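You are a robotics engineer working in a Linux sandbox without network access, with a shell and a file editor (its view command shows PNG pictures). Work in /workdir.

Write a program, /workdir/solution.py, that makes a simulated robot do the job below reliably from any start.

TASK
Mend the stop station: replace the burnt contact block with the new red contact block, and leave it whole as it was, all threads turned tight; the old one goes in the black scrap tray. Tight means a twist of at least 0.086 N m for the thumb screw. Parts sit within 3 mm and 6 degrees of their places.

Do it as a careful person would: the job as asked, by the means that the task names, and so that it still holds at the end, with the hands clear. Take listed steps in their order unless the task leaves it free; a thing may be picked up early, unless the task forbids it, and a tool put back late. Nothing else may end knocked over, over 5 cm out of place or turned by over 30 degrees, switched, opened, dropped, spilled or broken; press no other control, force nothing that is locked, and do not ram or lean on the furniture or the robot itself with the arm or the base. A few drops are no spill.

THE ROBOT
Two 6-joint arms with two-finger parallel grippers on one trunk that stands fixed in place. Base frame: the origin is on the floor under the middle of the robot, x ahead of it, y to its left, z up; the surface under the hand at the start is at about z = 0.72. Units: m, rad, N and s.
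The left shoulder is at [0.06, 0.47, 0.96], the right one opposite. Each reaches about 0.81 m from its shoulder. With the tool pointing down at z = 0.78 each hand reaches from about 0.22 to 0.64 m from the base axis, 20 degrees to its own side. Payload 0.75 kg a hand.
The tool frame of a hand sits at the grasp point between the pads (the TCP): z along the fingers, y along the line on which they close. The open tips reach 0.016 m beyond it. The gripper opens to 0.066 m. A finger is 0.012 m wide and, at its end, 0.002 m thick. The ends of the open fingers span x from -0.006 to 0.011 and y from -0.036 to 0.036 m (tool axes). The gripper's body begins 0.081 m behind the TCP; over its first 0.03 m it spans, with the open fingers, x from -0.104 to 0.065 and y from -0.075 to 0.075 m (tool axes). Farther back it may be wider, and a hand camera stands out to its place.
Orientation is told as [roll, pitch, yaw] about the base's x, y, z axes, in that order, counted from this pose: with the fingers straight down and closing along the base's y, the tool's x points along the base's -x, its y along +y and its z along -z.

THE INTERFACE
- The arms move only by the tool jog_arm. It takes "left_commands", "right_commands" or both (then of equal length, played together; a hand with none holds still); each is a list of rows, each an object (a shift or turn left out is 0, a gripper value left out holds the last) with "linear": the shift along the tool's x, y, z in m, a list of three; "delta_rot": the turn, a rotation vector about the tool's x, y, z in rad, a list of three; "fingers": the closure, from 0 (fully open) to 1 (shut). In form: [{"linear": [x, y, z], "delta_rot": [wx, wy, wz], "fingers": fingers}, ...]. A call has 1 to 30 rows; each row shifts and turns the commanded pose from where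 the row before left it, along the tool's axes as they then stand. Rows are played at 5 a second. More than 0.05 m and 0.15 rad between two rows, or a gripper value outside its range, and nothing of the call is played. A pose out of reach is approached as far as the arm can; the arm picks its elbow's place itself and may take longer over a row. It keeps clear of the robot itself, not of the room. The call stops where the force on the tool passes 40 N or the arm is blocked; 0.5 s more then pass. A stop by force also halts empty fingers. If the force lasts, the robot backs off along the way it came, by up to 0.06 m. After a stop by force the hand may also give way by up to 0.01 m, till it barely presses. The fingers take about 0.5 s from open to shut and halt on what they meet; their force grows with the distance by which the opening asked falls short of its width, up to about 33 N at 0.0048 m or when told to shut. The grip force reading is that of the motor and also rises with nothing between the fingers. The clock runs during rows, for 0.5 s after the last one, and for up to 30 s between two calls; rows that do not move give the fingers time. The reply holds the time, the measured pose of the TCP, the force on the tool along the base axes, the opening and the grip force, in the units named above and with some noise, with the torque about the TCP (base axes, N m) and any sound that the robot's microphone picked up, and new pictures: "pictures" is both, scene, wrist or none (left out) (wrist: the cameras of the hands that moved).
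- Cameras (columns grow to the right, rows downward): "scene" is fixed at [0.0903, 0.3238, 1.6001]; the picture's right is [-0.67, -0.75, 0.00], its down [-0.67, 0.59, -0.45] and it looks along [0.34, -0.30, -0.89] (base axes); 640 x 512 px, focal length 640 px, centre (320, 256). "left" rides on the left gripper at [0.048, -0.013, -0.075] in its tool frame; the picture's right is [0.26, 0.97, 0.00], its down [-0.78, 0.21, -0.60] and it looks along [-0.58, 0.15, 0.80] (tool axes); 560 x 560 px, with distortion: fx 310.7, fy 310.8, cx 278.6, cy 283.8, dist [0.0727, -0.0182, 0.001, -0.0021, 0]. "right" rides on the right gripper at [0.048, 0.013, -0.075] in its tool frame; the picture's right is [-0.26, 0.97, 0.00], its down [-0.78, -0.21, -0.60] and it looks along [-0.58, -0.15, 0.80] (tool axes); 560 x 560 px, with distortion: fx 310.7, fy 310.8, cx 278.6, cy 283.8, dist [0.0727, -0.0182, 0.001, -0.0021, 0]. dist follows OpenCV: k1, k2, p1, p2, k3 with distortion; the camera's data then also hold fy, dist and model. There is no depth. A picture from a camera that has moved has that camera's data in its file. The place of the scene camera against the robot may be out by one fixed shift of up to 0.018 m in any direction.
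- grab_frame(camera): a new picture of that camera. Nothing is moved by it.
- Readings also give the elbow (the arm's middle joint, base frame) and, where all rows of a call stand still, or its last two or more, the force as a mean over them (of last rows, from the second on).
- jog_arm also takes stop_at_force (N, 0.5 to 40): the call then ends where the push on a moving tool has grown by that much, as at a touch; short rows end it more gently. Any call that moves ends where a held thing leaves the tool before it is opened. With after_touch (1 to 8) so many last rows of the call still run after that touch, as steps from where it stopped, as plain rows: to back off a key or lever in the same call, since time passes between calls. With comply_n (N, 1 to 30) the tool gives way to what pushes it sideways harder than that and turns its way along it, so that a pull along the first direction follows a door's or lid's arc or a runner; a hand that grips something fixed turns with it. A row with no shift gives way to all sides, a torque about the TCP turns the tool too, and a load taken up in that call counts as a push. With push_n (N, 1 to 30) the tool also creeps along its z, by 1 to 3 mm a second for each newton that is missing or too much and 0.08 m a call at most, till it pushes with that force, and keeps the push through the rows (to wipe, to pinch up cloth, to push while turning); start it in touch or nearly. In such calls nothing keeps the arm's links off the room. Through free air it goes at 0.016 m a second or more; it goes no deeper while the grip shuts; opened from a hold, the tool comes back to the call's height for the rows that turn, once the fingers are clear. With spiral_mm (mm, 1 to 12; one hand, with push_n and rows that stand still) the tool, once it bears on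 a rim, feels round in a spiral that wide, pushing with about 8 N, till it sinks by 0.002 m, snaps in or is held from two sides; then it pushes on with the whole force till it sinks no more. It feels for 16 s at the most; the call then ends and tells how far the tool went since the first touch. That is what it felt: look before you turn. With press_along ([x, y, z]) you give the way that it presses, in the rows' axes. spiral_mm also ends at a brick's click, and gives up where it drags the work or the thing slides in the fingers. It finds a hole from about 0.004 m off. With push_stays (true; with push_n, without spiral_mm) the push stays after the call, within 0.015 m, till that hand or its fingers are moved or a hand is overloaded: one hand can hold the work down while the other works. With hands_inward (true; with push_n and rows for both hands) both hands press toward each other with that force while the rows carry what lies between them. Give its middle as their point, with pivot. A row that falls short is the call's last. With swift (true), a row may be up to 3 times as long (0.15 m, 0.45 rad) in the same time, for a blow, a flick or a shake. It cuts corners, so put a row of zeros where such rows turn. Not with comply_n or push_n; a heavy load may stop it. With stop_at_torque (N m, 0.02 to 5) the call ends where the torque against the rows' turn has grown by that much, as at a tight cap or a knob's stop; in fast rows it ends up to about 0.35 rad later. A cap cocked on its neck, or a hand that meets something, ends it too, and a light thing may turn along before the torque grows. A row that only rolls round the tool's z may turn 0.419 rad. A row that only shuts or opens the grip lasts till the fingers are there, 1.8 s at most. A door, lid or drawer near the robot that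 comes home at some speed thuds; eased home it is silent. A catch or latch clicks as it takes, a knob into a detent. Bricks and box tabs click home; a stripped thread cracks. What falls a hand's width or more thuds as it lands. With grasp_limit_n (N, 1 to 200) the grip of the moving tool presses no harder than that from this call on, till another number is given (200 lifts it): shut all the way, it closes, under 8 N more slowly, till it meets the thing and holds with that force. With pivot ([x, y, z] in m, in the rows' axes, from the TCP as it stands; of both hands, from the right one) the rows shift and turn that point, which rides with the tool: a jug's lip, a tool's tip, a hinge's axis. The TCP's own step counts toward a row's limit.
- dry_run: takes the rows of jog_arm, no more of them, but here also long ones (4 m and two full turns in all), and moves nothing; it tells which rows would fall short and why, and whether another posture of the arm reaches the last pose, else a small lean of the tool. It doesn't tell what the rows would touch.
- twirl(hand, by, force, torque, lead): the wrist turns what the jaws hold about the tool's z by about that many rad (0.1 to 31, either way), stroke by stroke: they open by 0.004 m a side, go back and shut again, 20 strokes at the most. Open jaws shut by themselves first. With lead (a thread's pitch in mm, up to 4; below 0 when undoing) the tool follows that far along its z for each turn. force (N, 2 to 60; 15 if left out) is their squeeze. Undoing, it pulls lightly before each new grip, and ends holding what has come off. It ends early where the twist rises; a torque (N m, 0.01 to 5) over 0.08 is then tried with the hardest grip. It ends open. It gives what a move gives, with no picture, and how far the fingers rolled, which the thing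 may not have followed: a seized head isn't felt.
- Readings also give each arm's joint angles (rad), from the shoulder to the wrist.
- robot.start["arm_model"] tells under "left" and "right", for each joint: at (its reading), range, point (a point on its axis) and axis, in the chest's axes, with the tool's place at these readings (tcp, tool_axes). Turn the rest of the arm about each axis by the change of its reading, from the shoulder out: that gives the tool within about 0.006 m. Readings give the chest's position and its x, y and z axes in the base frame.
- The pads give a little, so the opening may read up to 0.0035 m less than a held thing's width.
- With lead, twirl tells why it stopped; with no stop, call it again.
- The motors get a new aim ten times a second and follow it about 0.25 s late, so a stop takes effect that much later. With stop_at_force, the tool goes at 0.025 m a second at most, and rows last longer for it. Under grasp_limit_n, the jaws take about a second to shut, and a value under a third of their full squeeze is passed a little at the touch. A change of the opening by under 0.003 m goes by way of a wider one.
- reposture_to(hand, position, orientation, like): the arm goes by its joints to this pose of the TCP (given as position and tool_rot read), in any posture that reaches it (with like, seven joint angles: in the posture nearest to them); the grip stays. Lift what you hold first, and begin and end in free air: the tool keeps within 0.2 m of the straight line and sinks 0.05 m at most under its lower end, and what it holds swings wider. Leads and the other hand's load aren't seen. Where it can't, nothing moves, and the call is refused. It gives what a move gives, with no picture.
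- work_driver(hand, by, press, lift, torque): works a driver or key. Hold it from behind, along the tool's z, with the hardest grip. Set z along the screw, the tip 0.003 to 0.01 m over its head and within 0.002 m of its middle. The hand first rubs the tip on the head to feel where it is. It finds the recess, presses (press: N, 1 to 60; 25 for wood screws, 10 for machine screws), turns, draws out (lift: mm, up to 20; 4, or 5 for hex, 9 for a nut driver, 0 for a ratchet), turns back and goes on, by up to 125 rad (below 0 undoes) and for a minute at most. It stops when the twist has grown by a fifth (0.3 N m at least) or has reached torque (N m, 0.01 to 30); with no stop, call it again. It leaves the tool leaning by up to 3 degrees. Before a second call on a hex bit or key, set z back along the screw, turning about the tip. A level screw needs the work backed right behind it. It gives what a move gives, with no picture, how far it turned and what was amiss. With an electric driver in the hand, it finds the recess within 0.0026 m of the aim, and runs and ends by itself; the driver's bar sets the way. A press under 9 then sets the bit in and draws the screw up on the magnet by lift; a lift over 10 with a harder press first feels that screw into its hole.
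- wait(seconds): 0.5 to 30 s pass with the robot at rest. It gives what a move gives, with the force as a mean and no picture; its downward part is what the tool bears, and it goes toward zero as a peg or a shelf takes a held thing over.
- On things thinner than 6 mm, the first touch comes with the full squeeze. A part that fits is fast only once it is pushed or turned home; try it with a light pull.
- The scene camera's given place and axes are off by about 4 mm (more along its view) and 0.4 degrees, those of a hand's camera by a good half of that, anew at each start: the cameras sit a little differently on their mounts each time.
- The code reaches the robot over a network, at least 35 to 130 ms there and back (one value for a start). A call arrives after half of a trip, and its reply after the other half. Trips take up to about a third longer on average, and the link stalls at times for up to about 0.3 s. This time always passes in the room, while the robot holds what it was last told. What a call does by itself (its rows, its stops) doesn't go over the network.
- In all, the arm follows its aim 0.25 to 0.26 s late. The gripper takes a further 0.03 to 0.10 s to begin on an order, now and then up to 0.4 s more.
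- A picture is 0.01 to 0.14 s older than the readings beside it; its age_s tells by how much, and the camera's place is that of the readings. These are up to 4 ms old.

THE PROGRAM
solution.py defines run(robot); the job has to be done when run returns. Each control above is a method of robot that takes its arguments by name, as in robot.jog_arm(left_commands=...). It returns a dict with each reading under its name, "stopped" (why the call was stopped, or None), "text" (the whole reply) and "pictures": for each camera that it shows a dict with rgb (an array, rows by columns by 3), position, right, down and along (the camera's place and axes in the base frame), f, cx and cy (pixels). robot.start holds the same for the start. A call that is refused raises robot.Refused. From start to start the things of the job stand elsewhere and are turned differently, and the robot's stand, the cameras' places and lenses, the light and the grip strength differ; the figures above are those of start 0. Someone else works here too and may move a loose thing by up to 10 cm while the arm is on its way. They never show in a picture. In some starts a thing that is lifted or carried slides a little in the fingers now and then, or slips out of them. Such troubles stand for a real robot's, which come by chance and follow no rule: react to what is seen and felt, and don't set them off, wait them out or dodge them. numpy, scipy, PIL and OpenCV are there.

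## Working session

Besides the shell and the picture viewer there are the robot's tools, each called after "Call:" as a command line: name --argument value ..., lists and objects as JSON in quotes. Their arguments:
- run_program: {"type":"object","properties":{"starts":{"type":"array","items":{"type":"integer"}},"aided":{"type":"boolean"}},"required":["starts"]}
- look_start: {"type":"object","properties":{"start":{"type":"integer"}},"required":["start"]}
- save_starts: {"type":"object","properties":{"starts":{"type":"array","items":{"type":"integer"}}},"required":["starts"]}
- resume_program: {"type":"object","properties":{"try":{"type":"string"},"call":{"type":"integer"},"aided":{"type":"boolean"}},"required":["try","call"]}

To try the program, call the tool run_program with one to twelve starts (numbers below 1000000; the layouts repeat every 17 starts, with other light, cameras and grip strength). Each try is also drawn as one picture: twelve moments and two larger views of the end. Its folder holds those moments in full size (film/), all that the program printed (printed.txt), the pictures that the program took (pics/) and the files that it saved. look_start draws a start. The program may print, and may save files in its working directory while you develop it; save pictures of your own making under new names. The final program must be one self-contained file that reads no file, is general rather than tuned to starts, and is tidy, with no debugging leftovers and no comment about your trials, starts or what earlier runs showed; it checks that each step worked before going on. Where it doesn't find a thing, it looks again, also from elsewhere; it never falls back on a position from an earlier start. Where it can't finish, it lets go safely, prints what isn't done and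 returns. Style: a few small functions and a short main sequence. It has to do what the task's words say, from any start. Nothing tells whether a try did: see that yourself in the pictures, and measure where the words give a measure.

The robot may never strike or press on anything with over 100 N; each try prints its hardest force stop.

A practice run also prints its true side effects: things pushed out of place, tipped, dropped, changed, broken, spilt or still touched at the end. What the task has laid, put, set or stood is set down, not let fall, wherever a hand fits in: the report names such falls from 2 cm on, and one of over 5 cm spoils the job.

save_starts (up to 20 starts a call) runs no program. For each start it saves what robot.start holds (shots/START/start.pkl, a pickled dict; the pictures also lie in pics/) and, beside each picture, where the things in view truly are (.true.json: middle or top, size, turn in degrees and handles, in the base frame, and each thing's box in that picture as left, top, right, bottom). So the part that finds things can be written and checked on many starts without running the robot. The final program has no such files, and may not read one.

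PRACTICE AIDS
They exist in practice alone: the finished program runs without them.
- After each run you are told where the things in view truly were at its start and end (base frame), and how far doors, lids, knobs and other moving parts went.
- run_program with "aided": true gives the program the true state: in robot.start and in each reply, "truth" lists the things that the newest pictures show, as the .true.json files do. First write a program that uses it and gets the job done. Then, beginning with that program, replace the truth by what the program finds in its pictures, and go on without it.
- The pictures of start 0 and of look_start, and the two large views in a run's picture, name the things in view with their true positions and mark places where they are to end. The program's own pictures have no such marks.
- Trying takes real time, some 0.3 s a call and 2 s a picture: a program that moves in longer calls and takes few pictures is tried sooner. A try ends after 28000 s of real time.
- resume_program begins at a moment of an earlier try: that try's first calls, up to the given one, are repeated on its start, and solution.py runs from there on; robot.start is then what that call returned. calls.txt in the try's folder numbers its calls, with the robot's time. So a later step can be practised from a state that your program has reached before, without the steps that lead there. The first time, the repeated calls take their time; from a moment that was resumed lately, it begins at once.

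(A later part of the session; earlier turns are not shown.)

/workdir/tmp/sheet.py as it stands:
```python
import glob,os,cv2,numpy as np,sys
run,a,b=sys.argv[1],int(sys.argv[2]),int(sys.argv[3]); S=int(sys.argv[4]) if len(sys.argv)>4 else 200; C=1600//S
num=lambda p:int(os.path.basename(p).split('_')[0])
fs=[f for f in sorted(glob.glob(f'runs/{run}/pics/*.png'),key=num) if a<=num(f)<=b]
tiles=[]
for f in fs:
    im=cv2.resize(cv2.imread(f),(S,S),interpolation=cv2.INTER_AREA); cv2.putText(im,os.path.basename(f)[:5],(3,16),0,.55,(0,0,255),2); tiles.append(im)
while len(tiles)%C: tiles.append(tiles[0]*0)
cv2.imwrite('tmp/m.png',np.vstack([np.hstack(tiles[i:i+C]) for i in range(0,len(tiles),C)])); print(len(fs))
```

View /workdir/tmp/m2.png

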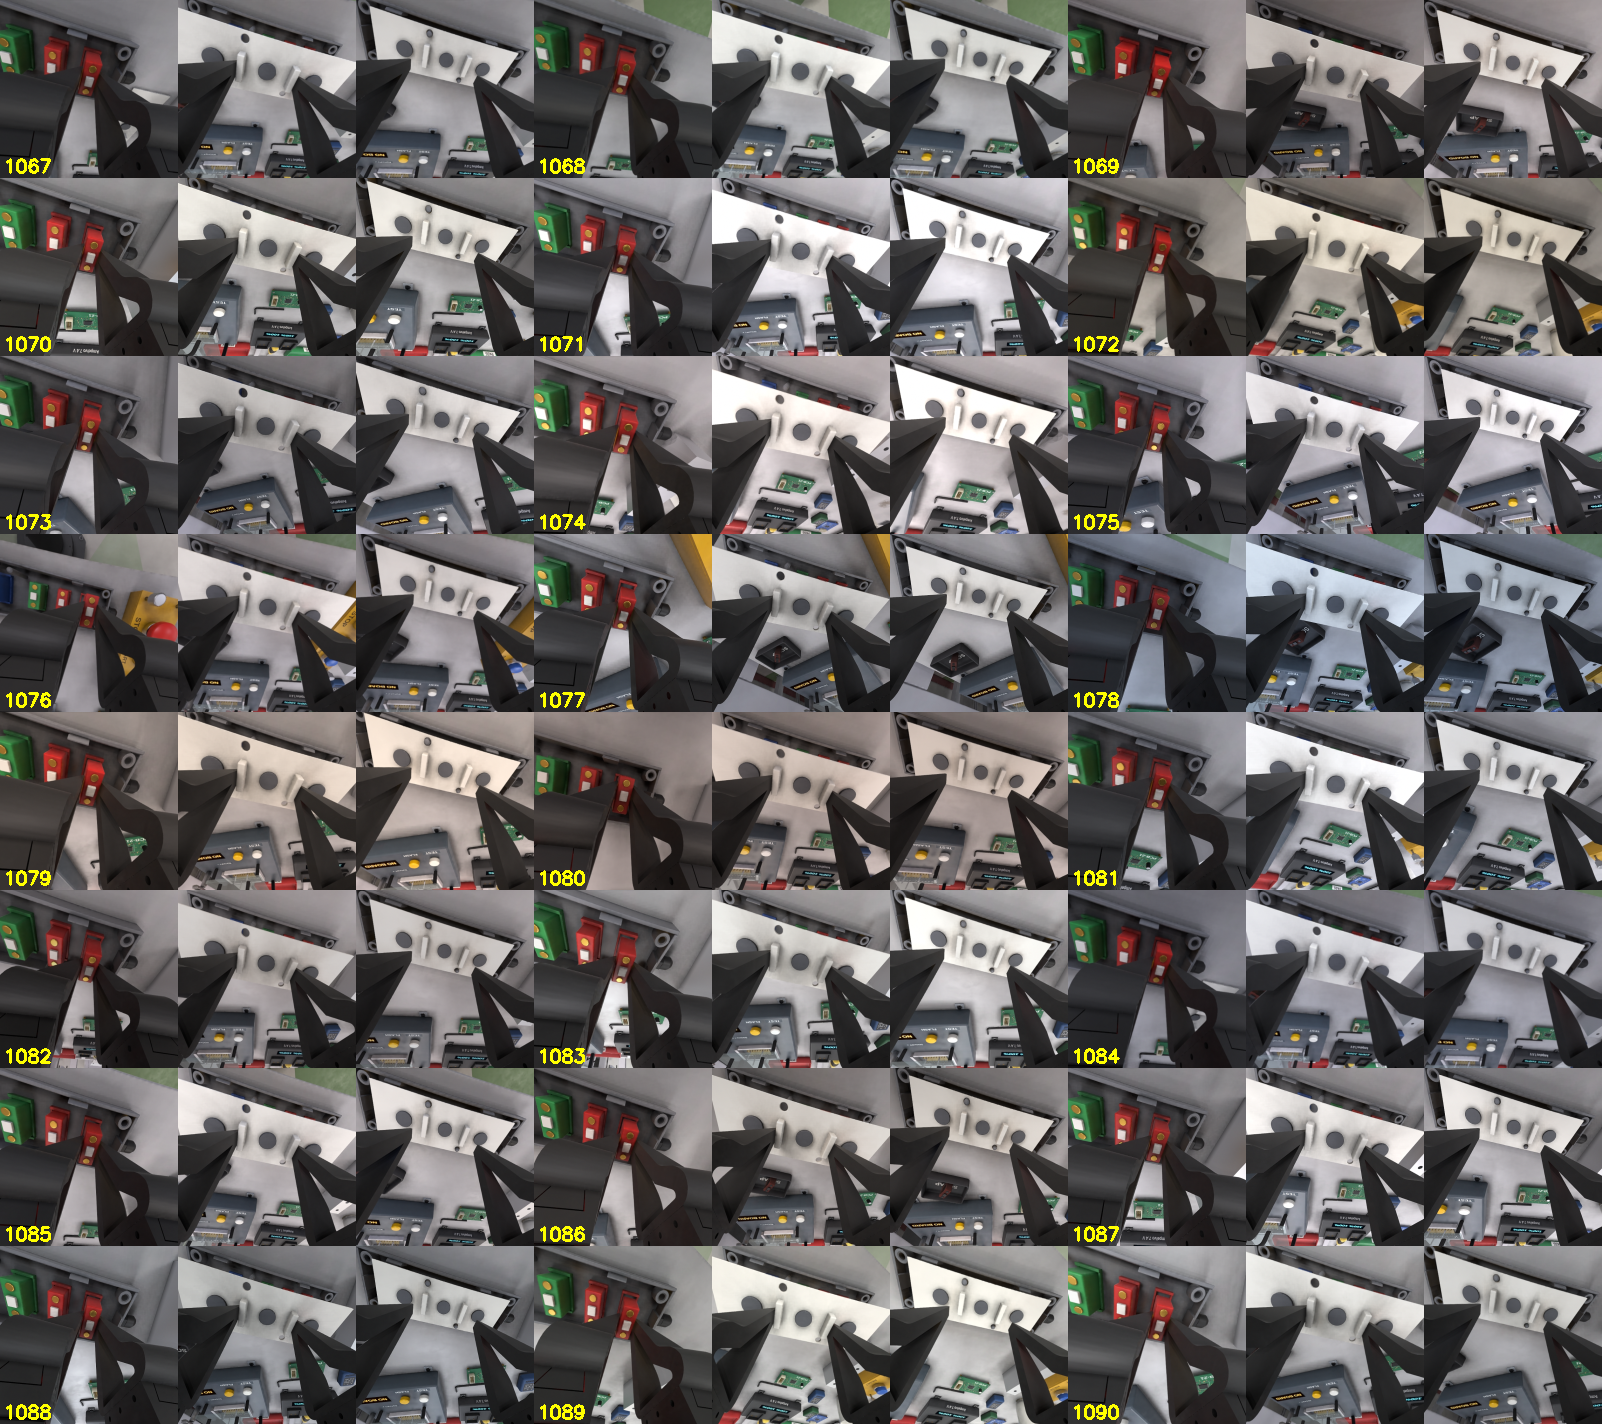

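View /workdir/tmp/m1.png

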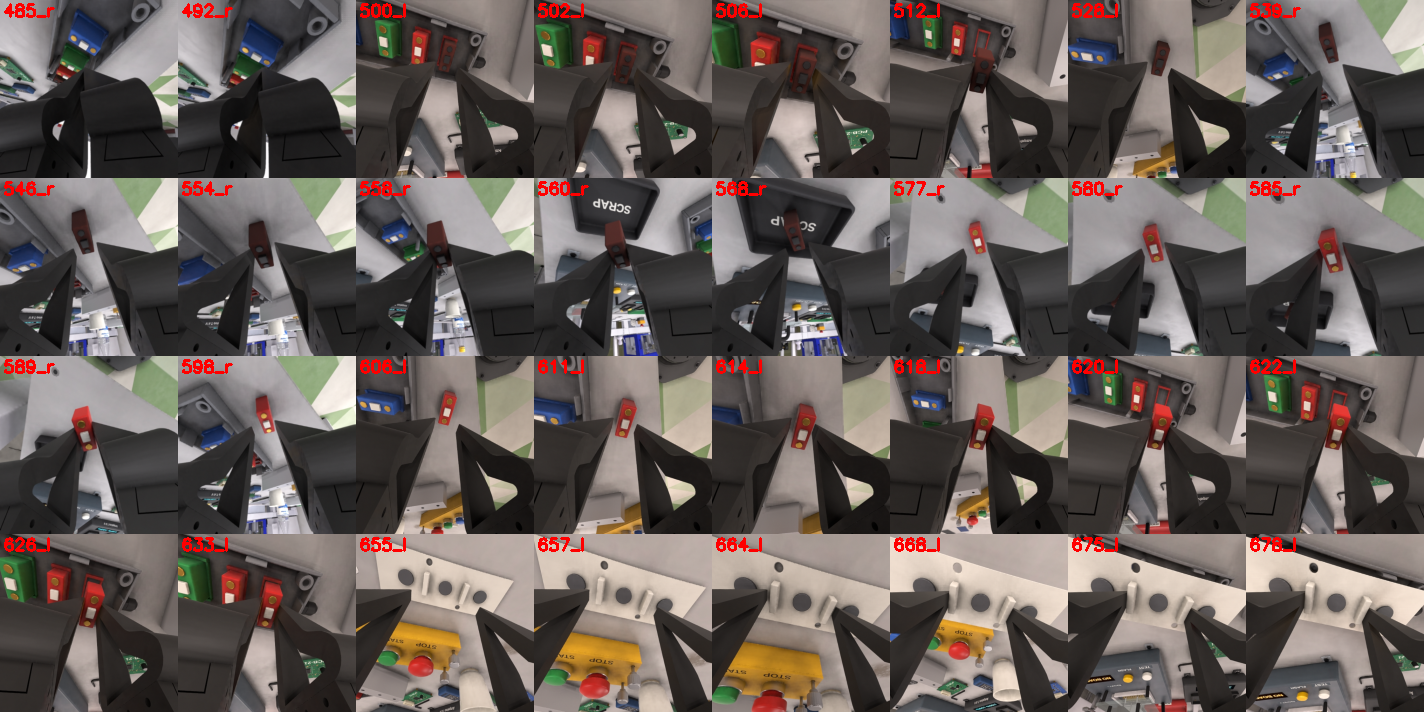

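```bash
cd /workdir; python3 tmp/sheet.py 067_start1078 440 560 178; cp tmp/m.png tmp/a.png; python3 tmp/sheet.py 068_start1080 440 570 178; python3 -c "
import cv2,numpy as np
cv2.imwrite('tmp/m1.png',np.vstack([cv2.imread('tmp/a.png'),cv2.imread('tmp/m.png')]))"; head -25 solution.py; grep -n "print(\|^import\|^from" solution.py; grep -n -i "trial\|debug\|earlier\|TODO\|start [0-9]" solution.py; python3 -m pyflakes solution.py 2>&1 | head -5
```

```text
20
20
"""Mends the stop station: opens it, swaps the burnt contact block for the new one, and closes it again."""
from dataclasses import dataclass, replace
from itertools import product

import cv2
import numpy as np
from scipy.ndimage import gaussian_filter1d, map_coordinates
from scipy.optimize import least_squares
from scipy.spatial.transform import Rotation

MM, DEG = 1e-3, np.pi / 180
TABLE = 0.72
DOWN = np.diag([-1.0, 1.0, -1.0])


class Trouble(Exception):
    """A step that could not be done."""


# ---------------------------------------------------------------- geometry

def rot(v):
    return Rotation.from_rotvec(v).as_matrix()


2:from dataclasses import dataclass, replace
3:from itertools import product
5:import cv2
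6:import numpy as np
7:from scipy.ndimage import gaussian_filter1d, map_coordinates
8:from scipy.optimize import least_squares
9:from scipy.spatial.transform import Rotation
1421:                print('Trouble:', trouble)
1459:    print('Not done: ' + '; '.join(step[0] for step in steps) if steps else 'Done.')
python3.13: No module named pyflakes
```

View /workdir/tmp/m1.png

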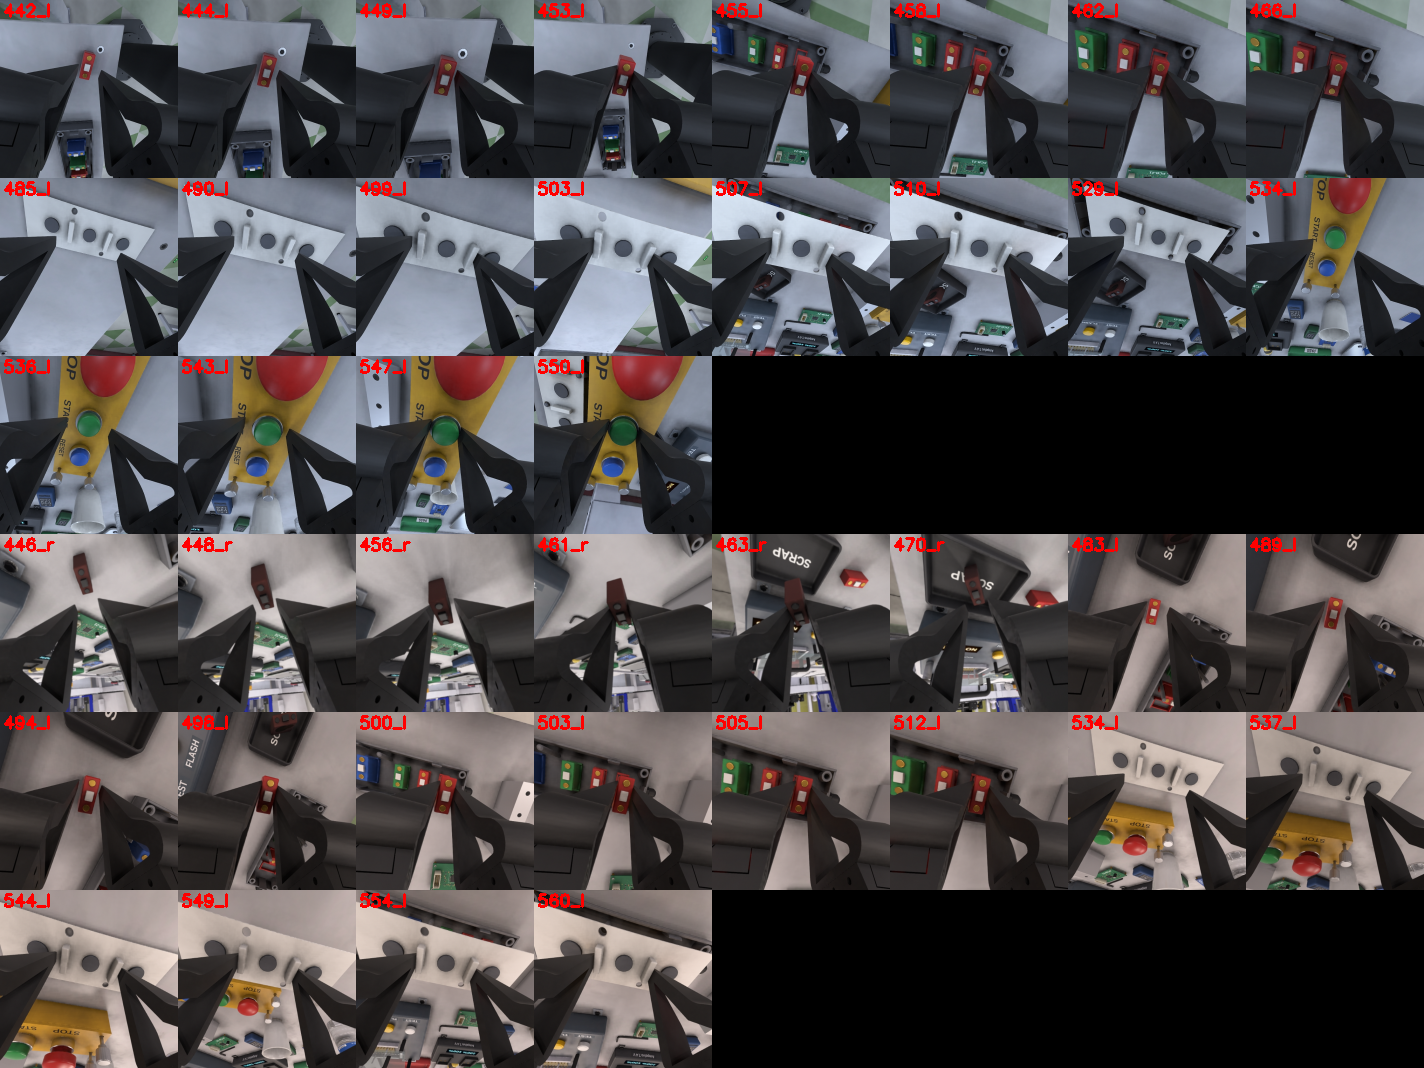

